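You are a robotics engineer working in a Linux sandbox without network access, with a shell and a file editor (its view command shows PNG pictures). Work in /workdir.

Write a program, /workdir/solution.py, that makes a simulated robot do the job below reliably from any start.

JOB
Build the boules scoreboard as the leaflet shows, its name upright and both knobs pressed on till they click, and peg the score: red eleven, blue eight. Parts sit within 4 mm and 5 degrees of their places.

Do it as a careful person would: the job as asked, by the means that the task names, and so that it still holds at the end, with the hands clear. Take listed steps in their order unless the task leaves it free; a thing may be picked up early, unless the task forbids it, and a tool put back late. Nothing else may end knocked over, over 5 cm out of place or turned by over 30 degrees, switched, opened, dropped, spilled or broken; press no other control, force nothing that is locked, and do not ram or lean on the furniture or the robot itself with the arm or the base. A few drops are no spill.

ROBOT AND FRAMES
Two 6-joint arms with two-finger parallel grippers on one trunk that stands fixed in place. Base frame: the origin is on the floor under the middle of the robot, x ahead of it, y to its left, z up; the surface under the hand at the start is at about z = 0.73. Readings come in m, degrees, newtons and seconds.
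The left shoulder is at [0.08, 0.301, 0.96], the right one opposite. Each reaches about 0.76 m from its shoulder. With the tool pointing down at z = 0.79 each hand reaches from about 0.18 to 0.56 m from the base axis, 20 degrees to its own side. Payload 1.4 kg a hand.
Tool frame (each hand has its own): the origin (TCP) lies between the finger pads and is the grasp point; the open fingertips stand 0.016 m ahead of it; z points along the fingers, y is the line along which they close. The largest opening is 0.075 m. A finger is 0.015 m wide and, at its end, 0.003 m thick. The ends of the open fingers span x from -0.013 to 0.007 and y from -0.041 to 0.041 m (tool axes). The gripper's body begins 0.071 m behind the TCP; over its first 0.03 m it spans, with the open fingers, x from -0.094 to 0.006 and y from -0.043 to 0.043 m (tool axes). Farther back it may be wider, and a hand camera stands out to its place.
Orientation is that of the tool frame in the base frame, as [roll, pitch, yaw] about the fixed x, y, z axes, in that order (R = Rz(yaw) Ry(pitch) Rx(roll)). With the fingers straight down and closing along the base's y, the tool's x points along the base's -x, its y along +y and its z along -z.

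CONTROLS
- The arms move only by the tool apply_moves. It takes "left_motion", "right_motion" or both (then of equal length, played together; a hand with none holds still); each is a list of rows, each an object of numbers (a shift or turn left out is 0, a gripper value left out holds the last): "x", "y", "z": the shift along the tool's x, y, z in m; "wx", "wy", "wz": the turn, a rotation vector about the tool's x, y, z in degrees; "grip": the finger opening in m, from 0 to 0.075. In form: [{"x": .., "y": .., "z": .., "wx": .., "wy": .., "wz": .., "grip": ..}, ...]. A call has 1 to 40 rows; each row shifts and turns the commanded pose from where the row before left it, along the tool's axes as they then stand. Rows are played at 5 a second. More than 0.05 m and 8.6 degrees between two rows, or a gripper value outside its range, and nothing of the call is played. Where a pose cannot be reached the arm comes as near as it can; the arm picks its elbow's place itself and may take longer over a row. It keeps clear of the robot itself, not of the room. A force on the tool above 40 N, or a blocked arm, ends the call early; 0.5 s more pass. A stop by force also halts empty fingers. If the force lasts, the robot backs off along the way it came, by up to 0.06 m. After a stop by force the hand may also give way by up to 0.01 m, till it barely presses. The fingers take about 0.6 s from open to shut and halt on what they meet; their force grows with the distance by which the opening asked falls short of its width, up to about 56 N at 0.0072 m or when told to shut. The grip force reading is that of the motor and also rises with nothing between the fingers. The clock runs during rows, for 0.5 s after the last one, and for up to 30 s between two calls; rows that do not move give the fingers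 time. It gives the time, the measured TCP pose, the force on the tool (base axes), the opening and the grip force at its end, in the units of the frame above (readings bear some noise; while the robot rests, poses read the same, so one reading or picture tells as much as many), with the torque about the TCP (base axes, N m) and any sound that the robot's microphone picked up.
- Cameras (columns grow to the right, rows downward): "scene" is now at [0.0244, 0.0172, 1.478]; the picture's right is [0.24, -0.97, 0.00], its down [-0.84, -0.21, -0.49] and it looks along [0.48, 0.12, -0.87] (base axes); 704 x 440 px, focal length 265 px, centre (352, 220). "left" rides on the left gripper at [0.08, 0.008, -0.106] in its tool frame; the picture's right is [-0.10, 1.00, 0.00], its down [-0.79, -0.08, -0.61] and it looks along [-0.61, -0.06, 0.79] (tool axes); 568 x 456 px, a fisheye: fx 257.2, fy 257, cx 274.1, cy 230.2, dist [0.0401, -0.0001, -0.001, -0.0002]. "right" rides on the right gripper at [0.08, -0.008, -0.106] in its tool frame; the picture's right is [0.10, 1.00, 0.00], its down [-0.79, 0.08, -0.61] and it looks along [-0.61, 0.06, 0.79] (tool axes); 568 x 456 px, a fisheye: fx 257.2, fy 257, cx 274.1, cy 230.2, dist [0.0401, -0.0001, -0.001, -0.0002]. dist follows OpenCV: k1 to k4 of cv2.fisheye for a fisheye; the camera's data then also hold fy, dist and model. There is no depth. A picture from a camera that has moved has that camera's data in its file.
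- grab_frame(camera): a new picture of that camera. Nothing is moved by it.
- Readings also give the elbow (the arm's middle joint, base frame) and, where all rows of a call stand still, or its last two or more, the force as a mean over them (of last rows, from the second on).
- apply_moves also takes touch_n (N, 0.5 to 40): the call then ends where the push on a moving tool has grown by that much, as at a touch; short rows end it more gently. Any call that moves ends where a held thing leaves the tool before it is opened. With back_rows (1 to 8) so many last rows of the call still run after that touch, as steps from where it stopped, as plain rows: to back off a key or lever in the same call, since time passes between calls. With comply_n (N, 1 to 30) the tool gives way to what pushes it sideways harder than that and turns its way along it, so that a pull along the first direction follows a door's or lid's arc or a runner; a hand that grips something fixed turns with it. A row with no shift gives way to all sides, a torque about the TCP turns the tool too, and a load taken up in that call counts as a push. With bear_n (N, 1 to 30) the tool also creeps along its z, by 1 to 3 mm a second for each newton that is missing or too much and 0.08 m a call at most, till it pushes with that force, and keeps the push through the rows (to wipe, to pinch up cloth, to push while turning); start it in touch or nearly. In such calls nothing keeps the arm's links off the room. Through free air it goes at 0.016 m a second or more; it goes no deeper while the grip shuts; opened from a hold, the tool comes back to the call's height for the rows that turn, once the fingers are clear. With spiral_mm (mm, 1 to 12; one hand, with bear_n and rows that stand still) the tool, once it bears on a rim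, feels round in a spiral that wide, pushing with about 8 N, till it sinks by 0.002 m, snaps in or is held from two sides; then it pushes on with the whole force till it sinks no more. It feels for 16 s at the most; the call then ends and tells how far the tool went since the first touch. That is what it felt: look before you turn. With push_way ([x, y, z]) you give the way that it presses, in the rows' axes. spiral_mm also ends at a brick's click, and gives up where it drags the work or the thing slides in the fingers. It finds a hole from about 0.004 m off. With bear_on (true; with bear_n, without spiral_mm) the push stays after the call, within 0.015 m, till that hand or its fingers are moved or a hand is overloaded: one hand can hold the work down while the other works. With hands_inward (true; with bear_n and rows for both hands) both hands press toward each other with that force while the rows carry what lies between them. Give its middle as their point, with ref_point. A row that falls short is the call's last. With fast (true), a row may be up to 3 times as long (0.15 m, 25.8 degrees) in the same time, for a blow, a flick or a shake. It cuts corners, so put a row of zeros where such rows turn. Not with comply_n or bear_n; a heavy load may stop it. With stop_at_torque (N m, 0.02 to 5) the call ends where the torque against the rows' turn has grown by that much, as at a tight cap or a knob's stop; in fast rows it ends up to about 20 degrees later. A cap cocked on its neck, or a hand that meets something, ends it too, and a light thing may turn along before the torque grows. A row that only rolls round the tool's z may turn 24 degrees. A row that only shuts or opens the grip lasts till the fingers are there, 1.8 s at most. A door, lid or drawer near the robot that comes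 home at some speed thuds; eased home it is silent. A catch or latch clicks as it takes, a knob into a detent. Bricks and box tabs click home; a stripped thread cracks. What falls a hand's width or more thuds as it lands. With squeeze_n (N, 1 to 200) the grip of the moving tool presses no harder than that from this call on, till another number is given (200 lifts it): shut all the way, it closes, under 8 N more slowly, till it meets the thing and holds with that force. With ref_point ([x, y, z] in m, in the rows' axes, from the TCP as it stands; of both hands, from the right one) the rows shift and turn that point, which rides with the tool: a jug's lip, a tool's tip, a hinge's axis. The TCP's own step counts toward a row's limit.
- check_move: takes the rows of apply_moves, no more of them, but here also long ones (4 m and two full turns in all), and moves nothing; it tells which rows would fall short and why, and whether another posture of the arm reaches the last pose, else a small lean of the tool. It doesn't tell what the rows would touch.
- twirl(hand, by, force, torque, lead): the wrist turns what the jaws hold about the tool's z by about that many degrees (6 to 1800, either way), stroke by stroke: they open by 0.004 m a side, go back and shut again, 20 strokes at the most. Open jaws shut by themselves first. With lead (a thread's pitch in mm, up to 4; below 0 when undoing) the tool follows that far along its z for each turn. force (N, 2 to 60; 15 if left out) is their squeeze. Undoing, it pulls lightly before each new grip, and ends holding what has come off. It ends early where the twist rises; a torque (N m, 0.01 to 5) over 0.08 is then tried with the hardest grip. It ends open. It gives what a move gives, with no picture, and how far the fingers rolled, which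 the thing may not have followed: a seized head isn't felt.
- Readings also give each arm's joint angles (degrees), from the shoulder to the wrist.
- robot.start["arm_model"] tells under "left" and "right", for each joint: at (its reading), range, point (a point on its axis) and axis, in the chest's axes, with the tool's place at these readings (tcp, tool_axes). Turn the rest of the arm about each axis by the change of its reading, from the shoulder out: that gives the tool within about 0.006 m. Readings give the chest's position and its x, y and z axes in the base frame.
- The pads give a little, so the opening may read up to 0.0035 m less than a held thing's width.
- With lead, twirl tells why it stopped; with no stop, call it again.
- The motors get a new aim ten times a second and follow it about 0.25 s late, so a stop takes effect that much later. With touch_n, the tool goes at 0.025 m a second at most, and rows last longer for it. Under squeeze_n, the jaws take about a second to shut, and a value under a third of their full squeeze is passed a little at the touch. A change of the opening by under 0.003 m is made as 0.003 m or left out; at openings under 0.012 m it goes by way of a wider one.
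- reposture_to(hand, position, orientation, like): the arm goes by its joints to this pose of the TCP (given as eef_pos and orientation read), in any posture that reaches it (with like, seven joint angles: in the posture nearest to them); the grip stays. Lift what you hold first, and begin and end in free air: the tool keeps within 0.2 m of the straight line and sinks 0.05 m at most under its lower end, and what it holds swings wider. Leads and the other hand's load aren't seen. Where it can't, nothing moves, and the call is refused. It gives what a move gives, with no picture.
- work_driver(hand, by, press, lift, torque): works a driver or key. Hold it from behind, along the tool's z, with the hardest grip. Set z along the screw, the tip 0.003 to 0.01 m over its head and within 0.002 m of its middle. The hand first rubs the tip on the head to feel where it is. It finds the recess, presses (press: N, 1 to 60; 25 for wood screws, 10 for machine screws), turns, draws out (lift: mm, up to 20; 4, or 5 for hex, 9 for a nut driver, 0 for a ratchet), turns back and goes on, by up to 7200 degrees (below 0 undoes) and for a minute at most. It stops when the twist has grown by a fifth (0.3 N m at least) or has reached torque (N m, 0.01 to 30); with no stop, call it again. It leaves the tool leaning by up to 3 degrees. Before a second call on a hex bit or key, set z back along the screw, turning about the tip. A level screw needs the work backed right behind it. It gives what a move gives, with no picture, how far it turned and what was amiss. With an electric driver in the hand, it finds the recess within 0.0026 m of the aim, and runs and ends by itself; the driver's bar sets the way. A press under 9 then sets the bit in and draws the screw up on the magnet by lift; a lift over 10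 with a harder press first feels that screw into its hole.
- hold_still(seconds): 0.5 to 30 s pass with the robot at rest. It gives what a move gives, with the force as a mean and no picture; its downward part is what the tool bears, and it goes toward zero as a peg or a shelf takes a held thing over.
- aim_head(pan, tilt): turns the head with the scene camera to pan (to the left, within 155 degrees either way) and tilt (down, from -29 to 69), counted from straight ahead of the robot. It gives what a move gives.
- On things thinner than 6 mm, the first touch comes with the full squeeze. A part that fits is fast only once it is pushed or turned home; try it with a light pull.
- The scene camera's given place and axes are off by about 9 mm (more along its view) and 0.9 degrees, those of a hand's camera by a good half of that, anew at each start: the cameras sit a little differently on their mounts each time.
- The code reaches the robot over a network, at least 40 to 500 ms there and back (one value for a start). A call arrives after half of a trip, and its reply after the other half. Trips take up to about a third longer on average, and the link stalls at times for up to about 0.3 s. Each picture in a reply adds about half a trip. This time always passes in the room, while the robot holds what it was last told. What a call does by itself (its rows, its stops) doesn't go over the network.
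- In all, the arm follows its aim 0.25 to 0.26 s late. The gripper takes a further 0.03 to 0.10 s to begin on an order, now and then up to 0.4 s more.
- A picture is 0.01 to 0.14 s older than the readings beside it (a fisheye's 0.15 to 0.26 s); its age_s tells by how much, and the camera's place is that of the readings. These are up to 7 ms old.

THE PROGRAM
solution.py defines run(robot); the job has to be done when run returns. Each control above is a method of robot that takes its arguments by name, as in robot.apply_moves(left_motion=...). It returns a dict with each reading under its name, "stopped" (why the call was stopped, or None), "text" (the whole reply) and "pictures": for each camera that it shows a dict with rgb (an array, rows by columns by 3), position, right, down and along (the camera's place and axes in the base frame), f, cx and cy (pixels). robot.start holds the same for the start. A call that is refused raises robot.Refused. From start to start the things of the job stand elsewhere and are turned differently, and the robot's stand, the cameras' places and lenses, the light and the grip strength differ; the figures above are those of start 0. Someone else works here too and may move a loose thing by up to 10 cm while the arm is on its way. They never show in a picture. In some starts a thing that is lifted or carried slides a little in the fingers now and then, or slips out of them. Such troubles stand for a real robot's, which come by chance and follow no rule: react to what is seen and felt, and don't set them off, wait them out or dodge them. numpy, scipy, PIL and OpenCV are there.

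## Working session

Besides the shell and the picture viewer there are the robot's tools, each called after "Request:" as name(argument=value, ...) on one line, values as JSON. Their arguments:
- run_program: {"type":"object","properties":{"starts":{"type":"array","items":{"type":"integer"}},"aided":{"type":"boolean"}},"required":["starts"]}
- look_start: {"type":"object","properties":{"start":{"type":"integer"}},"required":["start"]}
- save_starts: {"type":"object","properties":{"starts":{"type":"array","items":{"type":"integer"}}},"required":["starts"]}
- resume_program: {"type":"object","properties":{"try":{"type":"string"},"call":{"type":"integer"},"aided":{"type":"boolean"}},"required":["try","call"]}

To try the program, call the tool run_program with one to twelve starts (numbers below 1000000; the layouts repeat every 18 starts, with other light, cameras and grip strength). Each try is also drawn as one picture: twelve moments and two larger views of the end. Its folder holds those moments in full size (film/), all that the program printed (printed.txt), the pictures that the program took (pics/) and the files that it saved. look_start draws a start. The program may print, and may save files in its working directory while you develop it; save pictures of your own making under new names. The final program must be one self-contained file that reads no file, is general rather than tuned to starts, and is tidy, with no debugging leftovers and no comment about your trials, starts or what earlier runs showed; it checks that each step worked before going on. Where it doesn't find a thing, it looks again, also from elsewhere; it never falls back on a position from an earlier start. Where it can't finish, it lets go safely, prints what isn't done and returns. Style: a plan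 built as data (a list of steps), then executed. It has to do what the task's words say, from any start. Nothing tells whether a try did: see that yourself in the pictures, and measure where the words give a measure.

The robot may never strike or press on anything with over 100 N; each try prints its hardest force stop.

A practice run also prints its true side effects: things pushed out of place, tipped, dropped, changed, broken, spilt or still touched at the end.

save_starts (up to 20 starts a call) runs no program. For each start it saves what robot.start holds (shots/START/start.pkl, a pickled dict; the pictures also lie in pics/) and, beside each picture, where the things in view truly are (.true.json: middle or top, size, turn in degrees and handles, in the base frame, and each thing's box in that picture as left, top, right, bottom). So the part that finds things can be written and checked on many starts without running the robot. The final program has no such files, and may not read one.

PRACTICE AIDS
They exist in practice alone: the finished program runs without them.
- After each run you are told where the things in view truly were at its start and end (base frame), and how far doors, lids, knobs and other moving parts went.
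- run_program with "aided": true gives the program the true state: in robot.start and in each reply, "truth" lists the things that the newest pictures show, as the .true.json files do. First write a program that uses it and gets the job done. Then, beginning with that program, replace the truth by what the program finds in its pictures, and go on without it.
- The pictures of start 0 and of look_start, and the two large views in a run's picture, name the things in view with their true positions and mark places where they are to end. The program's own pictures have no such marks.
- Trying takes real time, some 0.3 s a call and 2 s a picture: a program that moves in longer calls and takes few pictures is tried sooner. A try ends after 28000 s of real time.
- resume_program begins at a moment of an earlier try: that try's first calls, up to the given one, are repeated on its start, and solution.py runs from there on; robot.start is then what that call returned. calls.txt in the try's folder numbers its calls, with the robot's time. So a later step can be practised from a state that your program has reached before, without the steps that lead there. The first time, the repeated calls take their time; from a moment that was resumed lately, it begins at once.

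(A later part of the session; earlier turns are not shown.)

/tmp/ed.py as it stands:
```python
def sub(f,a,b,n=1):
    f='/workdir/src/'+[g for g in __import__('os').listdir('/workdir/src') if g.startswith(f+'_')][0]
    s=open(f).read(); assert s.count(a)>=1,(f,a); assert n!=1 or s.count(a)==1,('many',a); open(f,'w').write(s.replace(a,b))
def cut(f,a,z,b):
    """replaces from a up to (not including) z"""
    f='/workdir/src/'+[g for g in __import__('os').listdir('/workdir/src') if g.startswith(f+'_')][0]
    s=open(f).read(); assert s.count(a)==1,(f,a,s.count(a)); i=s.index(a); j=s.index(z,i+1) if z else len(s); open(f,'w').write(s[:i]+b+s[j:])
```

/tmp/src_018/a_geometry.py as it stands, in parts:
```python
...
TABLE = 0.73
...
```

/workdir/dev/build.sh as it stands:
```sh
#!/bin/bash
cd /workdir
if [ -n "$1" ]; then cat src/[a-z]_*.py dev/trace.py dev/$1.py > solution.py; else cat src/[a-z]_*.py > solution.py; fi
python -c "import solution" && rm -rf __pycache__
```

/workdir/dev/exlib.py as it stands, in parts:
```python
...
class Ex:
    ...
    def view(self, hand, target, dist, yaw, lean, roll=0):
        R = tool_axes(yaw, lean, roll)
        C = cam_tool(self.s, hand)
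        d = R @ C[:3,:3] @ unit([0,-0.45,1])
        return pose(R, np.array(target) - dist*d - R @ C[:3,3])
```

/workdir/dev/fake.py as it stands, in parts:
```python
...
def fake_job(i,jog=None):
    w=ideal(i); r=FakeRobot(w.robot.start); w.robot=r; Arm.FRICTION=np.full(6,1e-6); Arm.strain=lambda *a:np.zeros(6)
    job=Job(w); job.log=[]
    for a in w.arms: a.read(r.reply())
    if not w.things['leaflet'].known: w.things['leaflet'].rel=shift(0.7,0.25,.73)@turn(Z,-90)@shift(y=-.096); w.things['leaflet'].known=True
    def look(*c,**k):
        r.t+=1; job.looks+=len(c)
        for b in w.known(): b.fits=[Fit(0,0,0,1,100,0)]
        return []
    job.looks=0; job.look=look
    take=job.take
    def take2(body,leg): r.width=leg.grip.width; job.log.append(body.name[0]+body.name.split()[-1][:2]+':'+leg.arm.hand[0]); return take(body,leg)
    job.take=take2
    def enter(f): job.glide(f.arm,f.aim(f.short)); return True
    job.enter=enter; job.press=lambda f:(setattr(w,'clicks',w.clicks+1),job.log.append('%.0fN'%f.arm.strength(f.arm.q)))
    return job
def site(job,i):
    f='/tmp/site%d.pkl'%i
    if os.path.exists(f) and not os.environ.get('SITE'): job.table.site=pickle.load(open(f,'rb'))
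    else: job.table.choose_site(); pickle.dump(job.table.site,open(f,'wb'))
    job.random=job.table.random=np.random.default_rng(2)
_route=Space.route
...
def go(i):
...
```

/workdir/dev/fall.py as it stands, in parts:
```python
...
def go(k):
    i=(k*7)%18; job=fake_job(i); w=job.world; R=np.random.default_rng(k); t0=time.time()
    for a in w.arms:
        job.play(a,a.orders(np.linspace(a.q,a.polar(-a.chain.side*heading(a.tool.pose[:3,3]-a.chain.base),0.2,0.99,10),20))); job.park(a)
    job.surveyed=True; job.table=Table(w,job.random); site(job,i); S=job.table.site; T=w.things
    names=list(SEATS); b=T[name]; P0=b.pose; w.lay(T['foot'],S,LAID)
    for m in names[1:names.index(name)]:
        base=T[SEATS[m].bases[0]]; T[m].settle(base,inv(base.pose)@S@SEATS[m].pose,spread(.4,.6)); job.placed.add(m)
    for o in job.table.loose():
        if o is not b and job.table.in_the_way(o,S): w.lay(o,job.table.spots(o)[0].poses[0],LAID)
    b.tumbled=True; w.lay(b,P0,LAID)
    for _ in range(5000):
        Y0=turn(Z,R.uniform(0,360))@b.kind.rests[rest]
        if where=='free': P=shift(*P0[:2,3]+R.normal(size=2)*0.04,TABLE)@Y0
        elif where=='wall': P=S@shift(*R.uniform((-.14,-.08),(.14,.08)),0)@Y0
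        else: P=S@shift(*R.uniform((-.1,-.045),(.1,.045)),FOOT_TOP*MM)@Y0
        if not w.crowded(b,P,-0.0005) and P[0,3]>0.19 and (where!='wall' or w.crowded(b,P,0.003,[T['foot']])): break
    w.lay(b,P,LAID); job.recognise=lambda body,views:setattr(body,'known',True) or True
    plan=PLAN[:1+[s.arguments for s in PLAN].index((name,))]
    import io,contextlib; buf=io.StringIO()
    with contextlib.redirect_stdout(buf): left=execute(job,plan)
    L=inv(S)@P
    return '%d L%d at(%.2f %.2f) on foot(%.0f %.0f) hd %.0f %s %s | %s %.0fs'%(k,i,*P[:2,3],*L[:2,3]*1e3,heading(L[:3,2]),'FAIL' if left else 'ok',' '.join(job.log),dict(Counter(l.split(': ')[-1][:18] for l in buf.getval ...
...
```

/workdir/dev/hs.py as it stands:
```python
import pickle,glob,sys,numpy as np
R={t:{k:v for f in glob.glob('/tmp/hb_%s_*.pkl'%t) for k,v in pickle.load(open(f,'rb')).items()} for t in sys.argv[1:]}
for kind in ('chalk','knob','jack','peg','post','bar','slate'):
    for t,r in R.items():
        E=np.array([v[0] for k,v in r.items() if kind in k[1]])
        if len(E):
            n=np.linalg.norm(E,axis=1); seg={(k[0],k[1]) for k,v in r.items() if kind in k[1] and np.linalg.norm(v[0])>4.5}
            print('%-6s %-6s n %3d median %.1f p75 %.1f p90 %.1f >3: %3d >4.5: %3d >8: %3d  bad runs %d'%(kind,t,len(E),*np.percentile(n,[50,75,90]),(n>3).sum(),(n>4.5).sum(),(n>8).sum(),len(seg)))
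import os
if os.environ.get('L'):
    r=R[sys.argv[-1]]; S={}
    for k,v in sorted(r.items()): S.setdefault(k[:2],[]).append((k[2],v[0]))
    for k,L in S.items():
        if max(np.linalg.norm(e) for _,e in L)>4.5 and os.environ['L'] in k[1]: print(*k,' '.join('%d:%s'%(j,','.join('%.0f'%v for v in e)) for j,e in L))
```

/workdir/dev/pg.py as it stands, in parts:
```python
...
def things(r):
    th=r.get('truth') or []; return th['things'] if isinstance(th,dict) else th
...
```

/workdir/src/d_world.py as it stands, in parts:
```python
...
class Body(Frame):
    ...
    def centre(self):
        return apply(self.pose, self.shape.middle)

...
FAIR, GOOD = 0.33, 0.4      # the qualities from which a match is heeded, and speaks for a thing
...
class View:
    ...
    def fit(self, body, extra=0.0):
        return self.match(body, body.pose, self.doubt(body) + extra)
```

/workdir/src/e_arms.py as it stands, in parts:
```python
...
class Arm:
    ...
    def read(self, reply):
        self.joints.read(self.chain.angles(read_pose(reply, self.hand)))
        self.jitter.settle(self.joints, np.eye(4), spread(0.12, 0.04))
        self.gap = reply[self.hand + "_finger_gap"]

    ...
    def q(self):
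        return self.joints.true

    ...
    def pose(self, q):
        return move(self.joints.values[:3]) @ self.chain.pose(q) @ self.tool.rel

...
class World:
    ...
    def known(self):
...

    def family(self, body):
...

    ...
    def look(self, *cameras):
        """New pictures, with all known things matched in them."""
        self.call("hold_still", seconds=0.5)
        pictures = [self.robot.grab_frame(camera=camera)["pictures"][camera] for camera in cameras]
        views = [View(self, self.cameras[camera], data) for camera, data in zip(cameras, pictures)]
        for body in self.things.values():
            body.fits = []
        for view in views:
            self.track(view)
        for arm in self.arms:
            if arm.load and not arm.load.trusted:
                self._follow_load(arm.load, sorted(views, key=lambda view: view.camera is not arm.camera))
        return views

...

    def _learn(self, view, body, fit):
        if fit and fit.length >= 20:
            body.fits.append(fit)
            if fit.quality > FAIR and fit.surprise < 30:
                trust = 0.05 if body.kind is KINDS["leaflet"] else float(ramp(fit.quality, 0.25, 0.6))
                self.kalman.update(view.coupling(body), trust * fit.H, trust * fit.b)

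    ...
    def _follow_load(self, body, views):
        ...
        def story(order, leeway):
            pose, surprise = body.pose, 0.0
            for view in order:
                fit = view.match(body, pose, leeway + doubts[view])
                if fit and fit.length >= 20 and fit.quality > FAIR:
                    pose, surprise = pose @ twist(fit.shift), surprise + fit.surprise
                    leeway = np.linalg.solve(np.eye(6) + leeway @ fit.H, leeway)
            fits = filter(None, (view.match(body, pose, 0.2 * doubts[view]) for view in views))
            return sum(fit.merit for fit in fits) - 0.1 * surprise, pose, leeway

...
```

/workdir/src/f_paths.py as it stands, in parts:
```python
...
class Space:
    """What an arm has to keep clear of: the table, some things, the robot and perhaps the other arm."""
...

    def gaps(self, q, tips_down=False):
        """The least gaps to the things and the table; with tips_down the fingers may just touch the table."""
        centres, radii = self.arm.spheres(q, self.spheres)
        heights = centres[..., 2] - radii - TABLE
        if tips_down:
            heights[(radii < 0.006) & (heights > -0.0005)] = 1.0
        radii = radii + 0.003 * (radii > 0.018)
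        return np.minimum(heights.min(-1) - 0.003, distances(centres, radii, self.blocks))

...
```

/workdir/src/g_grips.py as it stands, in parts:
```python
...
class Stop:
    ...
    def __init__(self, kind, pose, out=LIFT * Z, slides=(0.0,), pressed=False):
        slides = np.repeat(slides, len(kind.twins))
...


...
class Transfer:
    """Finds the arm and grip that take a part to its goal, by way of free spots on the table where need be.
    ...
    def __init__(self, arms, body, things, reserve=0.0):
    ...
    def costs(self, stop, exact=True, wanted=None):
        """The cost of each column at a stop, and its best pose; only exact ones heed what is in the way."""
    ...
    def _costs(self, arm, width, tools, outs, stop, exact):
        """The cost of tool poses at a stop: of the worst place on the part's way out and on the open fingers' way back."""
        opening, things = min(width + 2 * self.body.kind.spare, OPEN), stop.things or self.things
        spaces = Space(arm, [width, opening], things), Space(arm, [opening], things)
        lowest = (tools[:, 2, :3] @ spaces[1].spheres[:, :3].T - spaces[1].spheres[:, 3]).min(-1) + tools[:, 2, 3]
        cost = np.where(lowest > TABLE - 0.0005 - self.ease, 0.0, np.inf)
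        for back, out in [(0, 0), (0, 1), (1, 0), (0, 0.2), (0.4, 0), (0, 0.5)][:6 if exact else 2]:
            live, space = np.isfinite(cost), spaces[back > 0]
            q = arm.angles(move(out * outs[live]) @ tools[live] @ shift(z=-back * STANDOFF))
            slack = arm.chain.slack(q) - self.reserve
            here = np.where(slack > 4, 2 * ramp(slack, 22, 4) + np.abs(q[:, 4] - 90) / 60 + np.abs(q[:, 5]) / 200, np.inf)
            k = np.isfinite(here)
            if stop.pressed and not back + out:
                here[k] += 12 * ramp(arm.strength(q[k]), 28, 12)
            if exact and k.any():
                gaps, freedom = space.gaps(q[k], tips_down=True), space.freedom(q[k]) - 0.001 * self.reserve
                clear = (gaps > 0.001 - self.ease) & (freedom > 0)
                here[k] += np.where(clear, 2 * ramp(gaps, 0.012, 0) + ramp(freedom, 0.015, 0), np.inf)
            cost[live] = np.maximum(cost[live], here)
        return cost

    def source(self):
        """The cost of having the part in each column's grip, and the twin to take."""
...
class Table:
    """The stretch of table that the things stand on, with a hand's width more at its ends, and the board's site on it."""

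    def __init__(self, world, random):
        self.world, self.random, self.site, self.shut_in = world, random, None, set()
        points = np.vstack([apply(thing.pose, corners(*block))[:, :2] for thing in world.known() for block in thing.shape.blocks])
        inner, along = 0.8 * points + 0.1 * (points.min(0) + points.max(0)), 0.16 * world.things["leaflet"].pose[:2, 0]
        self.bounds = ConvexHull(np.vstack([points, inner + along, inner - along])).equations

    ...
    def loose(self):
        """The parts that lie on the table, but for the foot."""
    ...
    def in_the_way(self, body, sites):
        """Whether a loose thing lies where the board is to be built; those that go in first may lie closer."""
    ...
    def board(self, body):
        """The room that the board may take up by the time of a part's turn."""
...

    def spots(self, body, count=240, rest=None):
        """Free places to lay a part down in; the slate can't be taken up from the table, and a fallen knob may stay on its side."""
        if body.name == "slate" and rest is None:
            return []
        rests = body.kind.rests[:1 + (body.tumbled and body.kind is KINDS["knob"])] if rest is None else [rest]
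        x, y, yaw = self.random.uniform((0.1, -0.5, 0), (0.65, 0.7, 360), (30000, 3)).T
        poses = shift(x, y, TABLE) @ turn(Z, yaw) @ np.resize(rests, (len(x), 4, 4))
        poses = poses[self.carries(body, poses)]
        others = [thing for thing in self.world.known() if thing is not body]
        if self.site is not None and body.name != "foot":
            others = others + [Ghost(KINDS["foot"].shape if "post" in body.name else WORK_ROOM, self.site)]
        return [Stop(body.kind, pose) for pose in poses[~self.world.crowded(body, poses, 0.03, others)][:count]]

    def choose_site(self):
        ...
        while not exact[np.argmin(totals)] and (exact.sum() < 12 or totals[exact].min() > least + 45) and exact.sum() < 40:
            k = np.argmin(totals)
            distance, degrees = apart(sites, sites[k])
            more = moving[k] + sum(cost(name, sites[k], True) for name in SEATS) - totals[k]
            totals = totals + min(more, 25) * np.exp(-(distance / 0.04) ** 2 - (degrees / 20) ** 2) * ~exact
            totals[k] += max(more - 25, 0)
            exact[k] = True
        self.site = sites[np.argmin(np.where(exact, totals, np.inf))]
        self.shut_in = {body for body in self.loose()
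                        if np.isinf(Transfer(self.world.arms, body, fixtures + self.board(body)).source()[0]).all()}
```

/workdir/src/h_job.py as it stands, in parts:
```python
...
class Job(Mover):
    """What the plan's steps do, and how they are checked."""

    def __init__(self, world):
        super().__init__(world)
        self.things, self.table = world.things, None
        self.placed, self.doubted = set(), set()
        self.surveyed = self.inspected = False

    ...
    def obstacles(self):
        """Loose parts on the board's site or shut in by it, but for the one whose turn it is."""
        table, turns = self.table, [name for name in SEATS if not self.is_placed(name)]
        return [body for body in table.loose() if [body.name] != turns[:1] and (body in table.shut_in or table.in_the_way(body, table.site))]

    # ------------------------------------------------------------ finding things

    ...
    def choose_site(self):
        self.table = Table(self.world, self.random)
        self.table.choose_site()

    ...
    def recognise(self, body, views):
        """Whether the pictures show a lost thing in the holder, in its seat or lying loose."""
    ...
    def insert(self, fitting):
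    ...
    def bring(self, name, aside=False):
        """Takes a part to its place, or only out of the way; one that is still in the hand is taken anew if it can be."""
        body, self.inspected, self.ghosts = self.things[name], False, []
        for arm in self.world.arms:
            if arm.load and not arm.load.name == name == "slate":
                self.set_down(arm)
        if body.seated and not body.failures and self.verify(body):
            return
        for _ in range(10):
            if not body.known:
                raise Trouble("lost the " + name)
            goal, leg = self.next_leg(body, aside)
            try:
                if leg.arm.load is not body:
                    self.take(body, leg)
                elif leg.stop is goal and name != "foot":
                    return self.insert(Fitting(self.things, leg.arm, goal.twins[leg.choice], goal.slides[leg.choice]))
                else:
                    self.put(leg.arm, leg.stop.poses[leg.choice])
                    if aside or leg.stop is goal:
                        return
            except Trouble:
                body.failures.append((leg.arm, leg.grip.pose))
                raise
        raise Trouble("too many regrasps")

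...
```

```bash
cd /workdir; ls /tmp/hb_* | sed 's/.*hb_//; s/_[0-9].*//' | sort -u | tr '\n' ' '; cd dev; python hs.py $(ls /tmp/hb_* | sed 's/.*hb_//; s/_[0-9].*//' | sort -u | tr '\n' ' ') | grep chalk; cat /tmp/fake1.txt | tail -8; cat ../src/d_world.py
```

```text
a.pkl a72 a72us a80us b.pkl base base2 blind blind2 none o50 us2 x chalk  a72    n 123 median 3.1 p75 4.8 p90 7.7 >3:  64 >4.5:  33 >8:  11  bad runs 11
chalk  a72us  n 123 median 3.0 p75 5.1 p90 13.9 >3:  61 >4.5:  35 >8:  16  bad runs 12
chalk  a80us  n 123 median 3.0 p75 5.1 p90 13.9 >3:  60 >4.5:  35 >8:  16  bad runs 11
chalk  base   n 123 median 4.8 p75 9.9 p90 15.6 >3:  80 >4.5:  65 >8:  44  bad runs 17
chalk  blind  n 123 median 1.7 p75 2.6 p90 3.4 >3:  20 >4.5:   4 >8:   0  bad runs 4
chalk  none   n 123 median 4.5 p75 7.2 p90 10.0 >3:  76 >4.5:  59 >8:  25  bad runs 16
chalk  x      n  20 median 7.2 p75 12.3 p90 15.8 >3:  16 >4.5:  12 >8:   6  bad runs 2
5: (0.38 0.42) 0 37s  n=15 nba:l skn:l ffo:l rpo:l bpo:l ssl:l nba:l fkn:l 35N skn:l 35N cch:l jja:l fpe:l spe:l | robot 775s pics 110 cpu 61s
6: (0.42 0.07) -130 50s  n=17 ffo:l rpo:l bpo:l ssl:r nba:r fkn:r fkn:l 35N skn:l skn:r 35N cch:l jja:r fpe:l fpe:l spe:r spe:l | robot 946s pics 120 cpu 127s
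7: (0.48 -0.03) -110 35s  n=17 fpe:r spe:r ffo:l rpo:l bpo:l bpo:l ssl:r nba:r fkn:r fkn:l 26N skn:r 35N cch:r jja:r fpe:r spe:r | robot 958s pics 120 cpu 75s
8: (0.42 0.02) -110 51s  n=15 fpe:r spe:r ffo:l rpo:l bpo:l ssl:r nba:r fkn:l 22N skn:r 35N cch:r jja:r fpe:r spe:l | robot 859s pics 110 cpu 112s
9: (0.44 -0.00) -100 51s  n=15 fpe:r ffo:r rpo:l bpo:l ssl:r nba:l fkn:l 35N skn:r 35N cch:r jja:r fpe:r spe:r spe:r | robot 863s pics 110 cpu 97s
make room for the board: no grip moves the name bar
know where all parts are: can't find the name bar
10: (0.44 0.07) -90 44s  n=15 ffo:l rpo:l bpo:l ssl:l nba:l fkn:l 28N skn:r 28N cch:r jja:r fpe:l fpe:l spe:r spe:r | robot 866s pics 110 cpu 81s


# ---------------------------------------------------------------- the filter

def spread(mm, degrees, axes=np.eye(4)):
    """A pose's covariance from its spreads along and about some axes."""
    R = np.kron(np.eye(2), axes[:3, :3])
    sigma = np.r_[np.broadcast_to(mm, 3) * MM, np.radians(np.broadcast_to(degrees, 3))]
    return R * sigma ** 2 @ R.T


def adjoint(T):
    A = np.kron(np.eye(2), T[:3, :3])
    A[:3, 3:] = np.cross(T[:3, 3], T[:3, :3].T).T
    return A


class Filter:
    """A Kalman filter on the errors of all its members."""

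    def __init__(self):
        self.members, self.P = [], np.zeros((0, 0))

    def enrol(self, member, covariance):
        n = len(self.P)
        self.members.append(member)
        self.P = np.pad(self.P, (0, len(covariance)))
        self.P[n:, n:] = covariance
        return slice(n, len(self.P))

    def fade(self, index, keep, noise):
        self.P[index] *= keep
        self.P[:, index] *= keep
        self.P[index, index] += noise

    def update(self, G, H, b):
        """Takes in the information H and b about G times the errors."""
        PG = self.P @ G.T
        gain = PG @ np.linalg.inv(np.eye(len(H)) + H @ G @ PG)
        self.P -= gain @ H @ PG.T
        self.P = (self.P + self.P.T) / 2
        for member in self.members:
            member.correct(gain[member.index] @ b)


class Frame:
    """A pose that rides on its parent, known only so well."""

    def __init__(self, kalman, parent=None, rel=np.eye(4), covariance=np.zeros((6, 6))):
        self.kalman, self.parent, self.rel = kalman, parent, rel
        self.index = kalman.enrol(self, covariance)

    @property
    def pose(self):
        return self.parent.pose @ self.rel if self.parent else self.rel

    def jacobian(self):
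        J = self.parent.jacobian() if self.parent else np.zeros((6, len(self.kalman.P)))
        J[:, self.index] = adjoint(self.pose)
        return J

    def correct(self, error):
        self.rel = self.rel @ twist(error)

    def settle(self, parent, rel, covariance):
        self.parent, self.rel = parent, rel
        self.kalman.fade(self.index, 0.0, covariance)

    def loosen(self, covariance):
        self.kalman.fade(self.index, 1.0, covariance)


class Joints:
    """Where an arm truly is, given its readings: a shifted base, and joints with offsets, sag, play and drift."""
    OFFSET, SAG, SLUMP = [0.8, 0.7, 0.8, 2.8, 1.6, 2.1], [0, 2, 2, 4, 4, 2], [0, 0, 0, 0.12, 0.15, 0.1]
    PLAY, DRIFT = [0.12, 0.03, 0.03, 0.06, 0.08, 0.1], [0.06, 0.06, 0.06, 0.1, 0.12, 0.1]

    def __init__(self, kalman, chain, q):
        self.kalman, self.chain = kalman, chain
        sigma = np.r_[[0.005] * 3, self.OFFSET, self.SAG, self.SLUMP, self.PLAY, self.DRIFT]
        # The readings are nearly right about the fingertips' place, so the base's shift undoes most of the offsets there.
        tie = np.eye(len(sigma))
        tie[:3, 4:8] = -chain.jacobian(q)[:3, 1:5]
        self.index = kalman.enrol(self, tie * sigma ** 2 @ tie.T)
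        self.values, self.way, self.q = np.zeros(len(sigma)), np.zeros(6), q
        self.read(q)

    def _terms(self, q):
        J = self.chain.jacobian(q)
        weight = self.chain.pose(q)[:3, :3] @ (-0.035, 0, -0.1)
        lever = -np.degrees(J[2] + np.cross(J[3:].T, weight)[:, 2])
        return np.hstack([np.diag(v) for v in (np.ones(6), lever, np.tanh(lever / 0.01), -self.way, np.ones(6))])

    def read(self, q):
        keep = math.exp(-norm(q - self.q) / 40)
        self.values[-6:] *= keep
        self.kalman.fade(slice(self.index.stop - 6, self.index.stop), keep, (1 - keep ** 2) * np.diag(self.DRIFT) ** 2)
        self.way = np.clip(self.way + (q - self.q) / 0.15, -1, 1)
        self.q, self.terms = q, self._terms(q)
        self.correct(0.0)

    def correct(self, error):
        self.values = self.values + error
        self.true = self.q + self.terms @ self.values[3:]
        self.pose = move(self.values[:3]) @ self.chain.pose(self.true)

    def jacobian(self):
        J = np.zeros((6, len(self.kalman.P)))
        J[:, self.index] = np.hstack([np.eye(6, 3), adjoint(move(self.pose[:3, 3])) @ self.chain.jacobian(self.true) @ self.terms])
        return J

    def reading_for(self, true):
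        return true - self._terms(true) @ self.values[3:]


class Body(Frame):
    """A thing with a shape; known tells whether its pose can be trusted."""

    def __init__(self, kalman, name, kind):
        super().__init__(kalman, rel=shift(0.35, 0.0, TABLE))
        self.name, self.kind, self.shape = name, kind, kind.shape
        self.known, self.fits = False, []
        self.tumbled = False     # whether it may lie in any way, and not only on the table
        self.trusted = False     # whether it is taken to sit in the fingers as it was gripped, whatever the pictures seem to show
        self.failures = []       # the arms and grips that it didn't work with

    @property
    def centre(self):
        return apply(self.pose, self.shape.middle)

    @property
    def size(self):
        return norm(np.ptp(self.shape.blocks[0], axis=0))

    @property
    def seated(self):
        return isinstance(self.parent, Body) and self.parent.name != "holder"

    def rides_on(self, other):
        return self is other or (isinstance(self.parent, Body) and self.parent.rides_on(other))


FAIR, GOOD = 0.33, 0.4      # the qualities from which a match is heeded, and speaks for a thing


@dataclass
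class Fit:
    """How a body's edges matched a picture: its shift from the guess, and the information about that."""
    shift: np.ndarray
    H: np.ndarray
    b: np.ndarray
    quality: float
    length: float
    surprise: float

    @property
    def merit(self):
        """Above 0 where the picture speaks for the body being there."""
        return (self.quality - GOOD) * math.sqrt(min(self.length, 400))


class View:
    """A picture, taken by a camera of the filter, in which bodies are matched."""

    def __init__(self, world, camera, data):
        self.world, self.camera, self.picture = world, camera, Picture(data)
        x, y = grid(np.arange(0.25, 0.65, 0.01), np.arange(-0.4, 0.7, 0.01))
        table = np.c_[x, y, np.full(len(x), TABLE)]
        table = table[self.sees(table)]
        if len(table) > 150:
            self.picture.balance(self.pixels(table))
            world.whites[camera] = self.picture.white
        self.picture.white = world.whites.get(camera, self.picture.white)

    def pixels(self, points):
        return self.picture.project(apply(inv(self.camera.pose), points))

    def sees(self, points, but=()):
        seen = self.picture.shows(self.pixels(points))
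        seen[seen] = ~self.world.hides(self.camera.pose[:3, 3], points[seen], but)
        return seen

    def _outline(self, body, M):
        """The rows of a body's outline that show when its pose in the camera is M."""
        eye = inv(M)[:3, 3]
        rows = body.shape.outline(eye)
        rows = rows[~body.shape.hides(eye, rows[:, :3], -0.0006)]
        if not body.shape.solids:
            return rows[self.picture.shows(self.picture.project(apply(M, rows[:, :3])))]
        return rows[self.sees(apply(self.camera.pose @ M, rows[:, :3]), [body])]

    def _edges(self, rows, M):
        """Pixels, normals, pixel lengths and the pixels' Jacobians by the body's pose."""
        points = rows[:, :3]
        pixels = self.picture.project(apply(M, points))
        slope = np.stack([self.picture.project(apply(M, points + 1e-5 * axis)) - pixels for axis in np.eye(3)], -1) / 1e-5
        along, out = (slope @ rows[:, 5:8, None])[..., 0], (slope @ rows[:, 8:11, None])[..., 0]
        normals = unit(along)[:, ::-1] * (-1, 1)
        normals *= np.where((normals * out).sum(1) < 0, -1, 1)[:, None]
        return pixels, normals, norm(along, axis=1) * rows[:, 4], np.concatenate([slope, np.cross(points[:, None], slope)], -1)

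    def _seek(self, rows, M, S):
        """The shift, within the covariance S, at which an outline best fits the blurred picture."""
        rows = rows[::1 + len(rows) // 110]
        pixels, normals, lengths, J = self._edges(rows, M)
        values, vectors = np.linalg.eigh(S)
        root = vectors * np.sqrt(np.maximum(values, 0))
        _, sways, ways = np.linalg.svd((J @ root).reshape(-1, 6) / math.sqrt(len(rows)), full_matrices=False)
        root, weights = root @ ways.T, np.minimum(lengths, 6)
        if sways[0] < 1.0:
            return np.zeros(6)
        blurs = [b for b in (6.0, 3.0, 1.5) if b < min(sways[0], norm(pixels.std(0)) / (8 if STEEL in rows[:, 3] else 2))] + [1.0]
        random = np.random.default_rng(0)
        z = random.normal(size=(int(np.clip(40 * np.maximum(sways / blurs[0], 1).prod(), 400, 6000)), 6)) * 1.4 * np.minimum(sways, 1)
        for blur in np.repeat(blurs, 2):
            moved = pixels + (z @ (J @ root).reshape(-1, 6).T).reshape(len(z), -1, 2)
            score = self.picture.evidence(moved, normals, rows[:, 3].astype(int), blur) @ weights / weights.sum()
            best = z[np.argsort(0.005 * (z * z).sum(1) - score)[:30]]
            z = np.vstack([best, np.repeat(best, 15, 0) + random.normal(size=(450, 6)) * np.minimum(0.6 * blur / sways, 0.4)])
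        return root @ z[0]

    def match(self, body, pose, S):
        """Fits a body, guessed at a pose with the covariance S against the camera."""
        guess = inv(self.camera.pose) @ pose
        rows = self._outline(body, guess)
        return self._refine(body, guess, S, self._seek(rows, guess, S)) if len(rows) >= 10 else None

    def _refine(self, body, guess, S, x):
        """Draws an outline, from a shift, onto the nearest edges; a seventh unknown lets it swell or shrink a little."""
        S, x = block_diag(S, 1.0), np.r_[x, 0.0]
        for reach, widths in ((4, (1.6, 1.2, 0.9)), (2.5, (0.9, 0.7, 0.6)), (2, (0.6, 0.5))):
            M = guess @ twist(x[:6])
            rows = self._outline(body, M)
            if len(rows) < 10:
                return None
            pixels, normals, lengths, J = self._edges(rows, M)
            A = (normals[:, None] @ J)[:, 0]
            scale = norm(A[:, :3], axis=1) * MM
            offsets, strengths = self.picture.peaks(pixels, normals, rows[:, 3].astype(int), reach)
            offsets, lengths = offsets + (A @ x[:6])[:, None], np.minimum(lengths, 4)
            A = np.c_[A, np.hypot(0.25, 0.2 * scale) * (rows[:, 3] > 0)]
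            for width in widths:
                near = strengths * np.exp(-0.5 * ((offsets - (A @ x)[:, None]) / np.hypot(width, 0.25 * scale)[:, None]) ** 2)
                found = near.sum(1)
                weights = lengths / 4 * found / (found + 0.3)
                weights *= min(1.0, 20 / max(weights.sum(), 1e-6)) / ((0.6 * width) ** 2 + (0.2 * scale) ** 2)
                H, b = A.T @ (A * weights[:, None]), A.T @ (weights * (near * offsets).sum(1) / (found + 1e-9))
                pull = np.linalg.solve(np.eye(7) + H @ S, b)
                x = S @ pull
        lengths = lengths * (rows[:, 3] > 0)
        quality = near.max(1) @ lengths / (lengths.sum() + 5) / body.kind.contrast
        tie = H[:6, 6] / (H[6, 6] + 1)
        return Fit(x[:6], H[:6, :6] - np.outer(tie, H[6, :6]), b[:6] - tie * b[6], float(quality), float(lengths.sum()), float(pull @ x))

    def coupling(self, body):
        """How the filter's errors shift a body against the camera."""
        return adjoint(inv(body.pose)) @ (body.jacobian() - self.camera.jacobian())

    def doubt(self, body):
        G = self.coupling(body)
        return G @ self.world.kalman.P @ G.T

    def fit(self, body, extra=0.0):
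        return self.match(body, body.pose, self.doubt(body) + extra)
```

```bash
cd /workdir; cat > /tmp/e1.py <<'EOF'
exec(open('/tmp/ed.py').read())
sub('d','''FAIR, GOOD = 0.33, 0.4      # the qualities from which a match is heeded, and speaks for a thing''',
'''FAIR, GOOD, FINE = 0.33, 0.4, 0.5      # the qualities from which a match is heeded, speaks for a thing, and is heeded in the hand''')
sub('e','''fit.length >= 20 and fit.quality > FAIR:
                    pose, surprise''','''fit.length >= 20 and fit.quality > FINE:
                    pose, surprise''')
sub('e','''        for view in views:
            self._learn(view, body, view.fit(body))
''','''        for view in views:
            self._learn(view, body, view.fit(body), FINE)
''')
sub('e','''    def _learn(self, view, body, fit):
        if fit and fit.length >= 20:
            body.fits.append(fit)
            if fit.quality > FAIR and''','''    def _learn(self, view, body, fit, least=FAIR):
        if fit and fit.length >= 20:
            body.fits.append(fit)
            if fit.quality > least and''')
EOF
python /tmp/e1.py; python - <<'EOF'
s=open('/workdir/dev/fake.py').read()
s=s.replace("    job.enter=enter;","    def recognise(b,v):\n        for m in w.family(b): m.known=True\n        job.log.append('FOUND'); return True\n    job.recognise=recognise; job.enter=enter;")
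open('/workdir/dev/fake.py','w').write(s)
EOF
sleep 400; tail -12 /tmp/fake1.txt
```

```text
know where all parts are: can't find the name bar
know where all parts are: can't find the name bar
know where all parts are: can't find the name bar
know where all parts are: can't find the name bar
know where all parts are: can't find the name bar
11: (0.42 -0.03) -90 43s  FAIL know where all parts are n=4 spe:r fpe:l nba:l rpo:l | robot 1560s pics 356 cpu 126s
12: (0.48 0.20) -60 59s  n=15 ffo:l rpo:l bpo:l ssl:l nba:l fkn:l 35N skn:l 29N cch:r jja:l fpe:l fpe:r spe:r spe:r | robot 796s pics 110 cpu 95s
13: (0.48 0.12) -60 48s  n=16 nba:l ffo:l rpo:l rpo:l bpo:l bpo:l ssl:l nba:l fkn:l 30N skn:l 29N cch:r jja:r fpe:l spe:l | robot 838s pics 115 cpu 77s
14: (0.46 0.37) 0 48s  n=17 bpo:l ffo:l rpo:l rpo:l bpo:l bpo:l bpo:l ssl:l nba:l fkn:l 35N skn:l 35N cch:l jja:l fpe:l spe:l | robot 941s pics 120 cpu 82s
15: (0.44 0.12) -150 63s  n=16 nba:l ffo:l rpo:l bpo:l ssl:r nba:l fkn:l 35N skn:l 35N cch:l jja:l fpe:r fpe:l spe:l spe:l | robot 944s pics 115 cpu 104s
16: (0.48 0.05) -140 52s  n=16 ffo:l rpo:l bpo:l bpo:l ssl:r nba:r fkn:l 27N skn:r 35N cch:l jja:r jja:l fpe:l spe:r spe:l | robot 886s pics 115 cpu 93s
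17: (0.42 -0.00) -120 57s  n=16 nba:r fpe:l ffo:l rpo:l bpo:l ssl:r nba:r fkn:r 26N skn:r 35N cch:l jja:r fpe:l spe:r spe:r | robot 911s pics 115 cpu 101s
```

```bash
cd /workdir/dev; cat > /tmp/t1.py <<'EOF'
import sys; sys.path.insert(0,'/workdir/dev')
from fake import *
import traceback
_place=Job.bring
def bring(s,name,aside=False):
    print('bring',name,aside,s.things[name].centre.round(3),[b.name for b in s.obstacles()],[b.name for b in s.table.shut_in],flush=True)
    try: return _place(s,name,aside)
    except Trouble: traceback.print_exc(limit=-3); raise
Job.bring=bring
print(go(11))
EOF
SITE=1 python /tmp/t1.py 2>&1 | tail -50
```

```text
Traceback (most recent call last):
  File "/workdir/src/h_job.py", line 474, in bring
    goal, leg = self.next_leg(body, aside)
                ~~~~~~~~~~~~~^^^^^^^^^^^^^
  File "/workdir/src/h_job.py", line 461, in next_leg
    return goal, transfer.anywhere(self.table.spots(body))
                 ~~~~~~~~~~~~~~~~~^^^^^^^^^^^^^^^^^^^^^^^^
  File "/workdir/src/g_grips.py", line 159, in anywhere
    raise NoGrip("no grip moves the " + self.body.name)
w.NoGrip: no grip moves the name bar
bring red post True [0.434 0.489 0.739] ['first knob'] ['first knob']
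make room for the board: no grip moves the name bar
bring first knob True [0.691 0.012 0.749] [] []
Traceback (most recent call last):
  File "/workdir/src/h_job.py", line 459, in next_leg
    return goal, transfer.plan(goal, lambda: spots, direct=False)
                 ~~~~~~~~~~~~~^^^^^^^^^^^^^^^^^^^^^^^^^^^^^^^^^^^
  File "/workdir/src/g_grips.py", line 147, in plan
    column, best = self._detour(start, stops, tables, direct)
                   ~~~~~~~~~~~~^^^^^^^^^^^^^^^^^^^^^^^^^^^^^^
  File "/workdir/src/g_grips.py", line 176, in _detour
    raise NoGrip("no grip takes the " + self.body.name + " to its place")
w.NoGrip: no grip takes the first knob to its place

During handling of the above exception, another exception occurred:

Traceback (most recent call last):
  File "/workdir/src/h_job.py", line 474, in bring
    goal, leg = self.next_leg(body, aside)
                ~~~~~~~~~~~~~^^^^^^^^^^^^^
  File "/workdir/src/h_job.py", line 461, in next_leg
    return goal, transfer.anywhere(self.table.spots(body))
                 ~~~~~~~~~~~~~~~~~^^^^^^^^^^^^^^^^^^^^^^^^
  File "/workdir/src/g_grips.py", line 159, in anywhere
    raise NoGrip("no grip moves the " + self.body.name)
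w.NoGrip: no grip moves the first knob
make room for the board: no grip moves the first knob
bring foot False [0.537 0.209 0.743] [] []
bring red post False [0.406 0.475 0.739] [] []
bring blue post False [0.438 0.388 0.739] [] []
bring slate False [ 0.556 -0.043  0.816] [] []
bring name bar False [0.465 0.56  0.742] [] []
bring first knob False [0.691 0.012 0.749] [] []
bring second knob False [0.386 0.216 0.749] [] []
bring chalk False [ 0.54  -0.128  0.766] [] []
bring jack False [ 0.53  -0.181  0.767] [] []
bring first peg False [0.443 0.267 0.737] [] []
bring second peg False [ 0.509 -0.261  0.737] [] []
11: (0.42 -0.03) -90 41s  n=20 spe:r fpe:l nba:l rpo:l FOUND FOUND ffo:l rpo:l bpo:l ssl:r nba:l fkn:l fkn:l 35N skn:r 30N cch:r jja:r fpe:l spe:r | robot 988s pics 131 cpu 157s
```

```bash
cd /workdir; cat > /tmp/e1.py <<'EOF'
exec(open('/tmp/ed.py').read())
sub('g','''        self.shut_in = {body for body in self.loose()
                        if np.isinf(Transfer(self.world.arms, body, fixtures + self.board(body)).source()[0]).all()}
''','''        self.shut_in = {body for body in self.loose() if not self.can_take(body, fixtures + self.board(body))}
''')
sub('g','''    def spots(self, body, count=240, rest=None):''','''    def can_take(self, body, things):
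        return np.isfinite(Transfer(self.world.arms, body, things).source()[0]).any()

    def spots(self, body, count=240, rest=None):''')
sub('h','''        """Loose parts on the board's site or shut in by it, but for the one whose turn it is."""
''','''        """Loose parts that lie on the board's site or can still be got from behind it, but for the one whose turn it is."""
''')
sub('h','''        return [body for body in table.loose() if [body.name] != turns[:1] and (body in table.shut_in or table.in_the_way(body, table.site))]
''','''        return [body for body in table.loose() if [body.name] != turns[:1]
                and (table.in_the_way(body, table.site) or body in table.shut_in and table.can_take(body, self.world.known()))]
''')
EOF
python /tmp/e1.py; cd dev; SITE=1 python /tmp/t1.py 2>&1 | grep -v '^ ' | tail -30; cd ..; dev/build.sh x1; rm -rf /tmp/src_019; cp -r src /tmp/src_019; df -h /workdir | tail -1
```

```text
bring second peg True [ 0.381 -0.114  0.737] ['name bar', 'first peg', 'second peg'] ['first knob', 'first peg', 'name bar']
bring name bar True [0.408 0.067 0.742] ['name bar', 'first peg'] ['first knob', 'first peg']
Traceback (most recent call last):
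w.NoGrip: no grip takes the name bar to its place

During handling of the above exception, another exception occurred:

Traceback (most recent call last):
w.NoGrip: no grip moves the name bar
bring red post True [0.434 0.489 0.739] ['first peg'] ['first knob', 'first peg']
make room for the board: no grip moves the name bar
bring first peg True [0.351 0.07  0.737] ['first peg'] ['first knob']
bring foot False [0.537 0.209 0.743] [] ['first knob']
bring first knob True [0.691 0.012 0.749] [] []
bring red post False [0.416 0.474 0.739] [] []
bring blue post False [0.438 0.388 0.739] [] []
bring slate False [ 0.556 -0.043  0.816] [] []
bring name bar False [0.481 0.555 0.742] [] []
bring first knob False [0.529 0.274 0.749] [] []
bring second knob False [0.386 0.216 0.749] [] []
bring chalk False [ 0.54  -0.128  0.766] [] []
bring jack False [ 0.53  -0.181  0.767] [] []
bring first peg False [0.438 0.267 0.737] [] []
bring second peg False [ 0.547 -0.294  0.737] [] []
11: (0.42 -0.03) -90 40s  n=19 spe:r nba:l rpo:l FOUND fpe:l ffo:l fkn:l rpo:l bpo:l ssl:r nba:l fkn:l 35N skn:r 30N cch:r jja:r fpe:l spe:r | robot 972s pics 128 cpu 134s
/dev/vda        252G  8.3G   73G  11% /
```

```bash
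cd /workdir; cat > /tmp/e1.py <<'EOF'
exec(open('/tmp/ed.py').read())
sub('g','''    def __init__(self, world, random):
        self.world, self.random, self.site, self.shut_in = world, random, None, set()
''','''    def __init__(self, world):
        self.world, self.site, self.shut_in = world, None, set()
        self.seed = 0            # of the free spots, which stay the same while a part is on its way
''')
sub('g','''self.random.uniform((0.1, -0.5, 0)''','''np.random.default_rng(self.seed).uniform((0.1, -0.5, 0)''')
sub('h','''Table(self.world, self.random)''','''Table(self.world)''')
sub('h','''        body, self.inspected, self.ghosts = self.things[name], False, []
''','''        body, self.inspected, self.ghosts = self.things[name], False, []
        self.table.seed += 1
''')
EOF
python /tmp/e1.py; grep -n "random" src/g_grips.py; sed -i 's/Table(w,job.random)/Table(w)/; s/job.random=job.table.random=/job.random=/' dev/*.py; grep -n "Table(" dev/*.py | head; cd dev; SITE=1 python /tmp/t1.py 2>&1 | grep -v '^ ' | tail -30; cd ..; dev/build.sh x1; rm -rf /tmp/src_019; cp -r src /tmp/src_019
```

```text
239:        x, y, yaw = np.random.default_rng(self.seed).uniform((0.1, -0.5, 0), (0.65, 0.7, 360), (30000, 3)).T
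dev/fake.py:58:        job.surveyed=True; job.table=Table(w); site(job,i); S=job.table.site; out+='(%.2f %.2f) %.0f %.0fs '%(*S[:2,3],heading(S[:3,0]),time.time()-t0)
dev/fall.py:8:    job.surveyed=True; job.table=Table(w); site(job,i); S=job.table.site; T=w.things
dev/site_t.py:4:    w=ideal(i); t0=time.time(); tb=Table(w,np.random.default_rng(0)); tb.choose_site(); S=tb.site
dev/u1.py:6:job.table=Table(w); job.table.site=S=pickle.load(open('/tmp/site%d.pkl'%i,'rb'))
dev/u4.py:13:w=ideal(1); rss('ideal'); t=Table(w)
dev/w.py:116:    if S['site'] is not None: job.table=Table(w); job.table.site=S['site']
bring second peg True [ 0.381 -0.114  0.737] ['name bar', 'first peg', 'second peg'] ['first knob', 'first peg', 'name bar']
bring name bar True [0.408 0.067 0.742] ['name bar', 'first peg'] ['first knob', 'first peg']
Traceback (most recent call last):
w.NoGrip: no grip takes the name bar to its place

During handling of the above exception, another exception occurred:

Traceback (most recent call last):
w.NoGrip: no grip moves the name bar
bring red post True [0.434 0.489 0.739] ['first peg'] ['first knob', 'first peg']
make room for the board: no grip moves the name bar
bring first peg True [0.351 0.07  0.737] ['first peg'] ['first knob']
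bring foot False [0.537 0.209 0.743] [] ['first knob']
bring first knob True [0.691 0.012 0.749] [] []
bring red post False [0.402 0.488 0.739] [] []
bring blue post False [0.438 0.388 0.739] [] []
bring slate False [ 0.556 -0.043  0.816] [] []
bring name bar False [0.474 0.584 0.742] [] []
bring first knob False [0.524 0.278 0.749] [] []
bring second knob False [0.386 0.216 0.749] [] []
bring chalk False [ 0.54  -0.128  0.766] [] []
bring jack False [ 0.53  -0.181  0.767] [] []
bring first peg False [0.457 0.324 0.737] [] []
bring second peg False [ 0.481 -0.27   0.737] [] []
11: (0.42 -0.03) -90 40s  n=19 spe:r nba:l rpo:l FOUND fpe:l ffo:l fkn:l rpo:l bpo:l ssl:r nba:l fkn:l 35N skn:r 30N cch:r jja:r fpe:l spe:r | robot 974s pics 128 cpu 138s
```

```bash
cd /workdir/dev; cat > /tmp/t2.py <<'EOF'
import sys; sys.path.insert(0,'/workdir/dev')
from fake import *
import traceback
_n=Job.next_leg
def nl(s,body,aside):
    sp=s.table.spots(body)
    print('next_leg',body.name,aside,'spots',len(sp),'held',body.parent is not None,flush=True)
    if body.name=='name bar' and body.parent is not None:
        t=Transfer(s.world.arms,body,s.world.known()); st=t.source()[0]
        print('start',np.nonzero(np.isfinite(st)), 'gap',t.widths[-1],'last',LAST.stop.poses[:,:3,3], t.costs(LAST.stop,False,np.isfinite(st))[0].min(), t.costs(LAST.stop,True,np.isfinite(st))[0].min())
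        print('hold',t.grips[-1].round(4),'planned',LAST.grip.pose.round(4))
        LAST.stop.things=None; print(t.costs(LAST.stop,True,np.isfinite(st))[0].min())
        print(sorted((st+t.costs(x,False,np.isfinite(st))[0]).min() for x in sp)[:70])
        raise SystemExit
    g,l=_n(s,body,aside); globals()['LAST']=l
    print('  ->',l.arm.hand,l.stop.poses[l.choice][:3,3].round(3),l.stop.things is not None)
    return g,l
Job.next_leg=nl
_c=Table.choose_site
print(go(11))
EOF
python /tmp/t2.py 2>&1 | tail -30
```

```text
next_leg second peg True spots 240 held False
  -> right [ 0.489 -0.27   0.737] True
next_leg second peg True spots 240 held True
  -> right [ 0.489 -0.27   0.737] True
next_leg name bar True spots 160 held False
  -> left [0.472 0.584 0.73 ] True
next_leg name bar True spots 160 held True
start (array([260]),) gap 0.024 last [[0.4725 0.5835 0.73  ]
 [0.4725 0.5835 0.73  ]] 0.15912286278636897 inf
hold [[-0.9849  0.      0.1734 -0.0008]
 [ 0.      1.      0.     -0.    ]
 [-0.1734  0.     -0.9849  0.0159]
 [ 0.      0.      0.      1.    ]] planned [[-0.9848  0.      0.1736 -0.0007]
 [ 0.      1.      0.      0.    ]
 [-0.1736  0.     -0.9848  0.0159]
 [ 0.      0.      0.      1.    ]]
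inf
[np.float64(0.15912286278636897), np.float64(0.26508717333335774), np.float64(0.27806475528365326), np.float64(0.31161490896290045), np.float64(0.3217729275838346), np.float64(0.32621888215511274), np.float64(0.41148107870104444), np.float64(0.4511955322439956), np.float64(0.5148429133334805), np.float64(0.5288255655557043), np.float64(0.5563136357186232), np.float64(1.138060324887775), np.float64(1.232336060575461), np.float64(1.3912544402458082), np.float64(1.6731845363754134), np.float64(1.7704392219204699), np.float64(inf), np.float64(inf), np.float64(inf), np.float64(inf), np.float64(inf), np.float64(inf), np.float64(inf), np.float64(inf), np.float64(inf), np.float64(inf), np.float64(inf), np.float64(inf), np.float64(inf), np.float64(inf), np.float64(inf), np.float64(inf), np.float64(inf), np.float64(inf), np.float64(inf), np.float64(inf), np.float64(inf), np.float64(inf), np.float64(inf), np.float64(inf), np.float64(inf), np.float64(inf), np.float64(inf), np.float64(inf), np.float64(inf), np.float64(inf), np.float64(inf), np.float64(inf), np.float64(inf), np.float64(inf), np.float64(inf), np.float64(inf), np.float64(inf), np.float64(inf), np.float64(inf), np.float64(inf), np.float64(inf), np.float64(inf), np.float64(inf), np.float64(inf), np.float64(inf), np.float64(inf), np.float64(inf), np.float64(inf), np.float64(inf), np.float64(inf), np.float64(inf), np.float64(inf), np.float64(inf), np.float64(inf)]
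```

```bash
cd /workdir; cat > /tmp/e1.py <<'EOF'
exec(open('/tmp/ed.py').read())
sub('f','''    def gaps(self, q, tips_down=False):
        """The least gaps to the things and the table; with tips_down the fingers may just touch the table."""
''','''    def gaps(self, q, dip=-np.inf):
        """The least gaps to the things and the table; the fingertips may reach so far under the table's top."""
''')
sub('f','''        if tips_down:
            heights[(radii < 0.006) & (heights > -0.0005)] = 1.0
''','''        heights[(radii < 0.006) & (heights > -dip)] = 1.0
''')
sub('g','''        spaces = Space(arm, [width, opening], things), Space(arm, [opening], things)
''','''        spaces, dip = (Space(arm, [width, opening], things), Space(arm, [opening], things)), 0.0005 + self.ease
''')
sub('g','''lowest > TABLE - 0.0005 - self.ease''','''lowest > TABLE - dip''')
sub('g','''space.gaps(q[k], tips_down=True)''','''space.gaps(q[k], dip)''')
EOF
python /tmp/e1.py; grep -n tips_down src/* dev/*.py; cd dev; python /tmp/t1.py 2>&1 | grep -v '^ ' | tail -3; cd ..; dev/build.sh x1; rm -rf /tmp/src_019; cp -r src /tmp/src_019
```

```text
bring first peg False [0.63  0.365 0.737] [] []
bring second peg False [ 0.481 -0.27   0.737] [] []
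11: (0.42 -0.03) -90 0s  n=17 spe:r nba:l fpe:l ffo:l rpo:l bpo:l ssl:r nba:l fkn:l fkn:l 35N skn:r 30N cch:r jja:r fpe:l spe:r | robot 961s pics 120 cpu 112s
```

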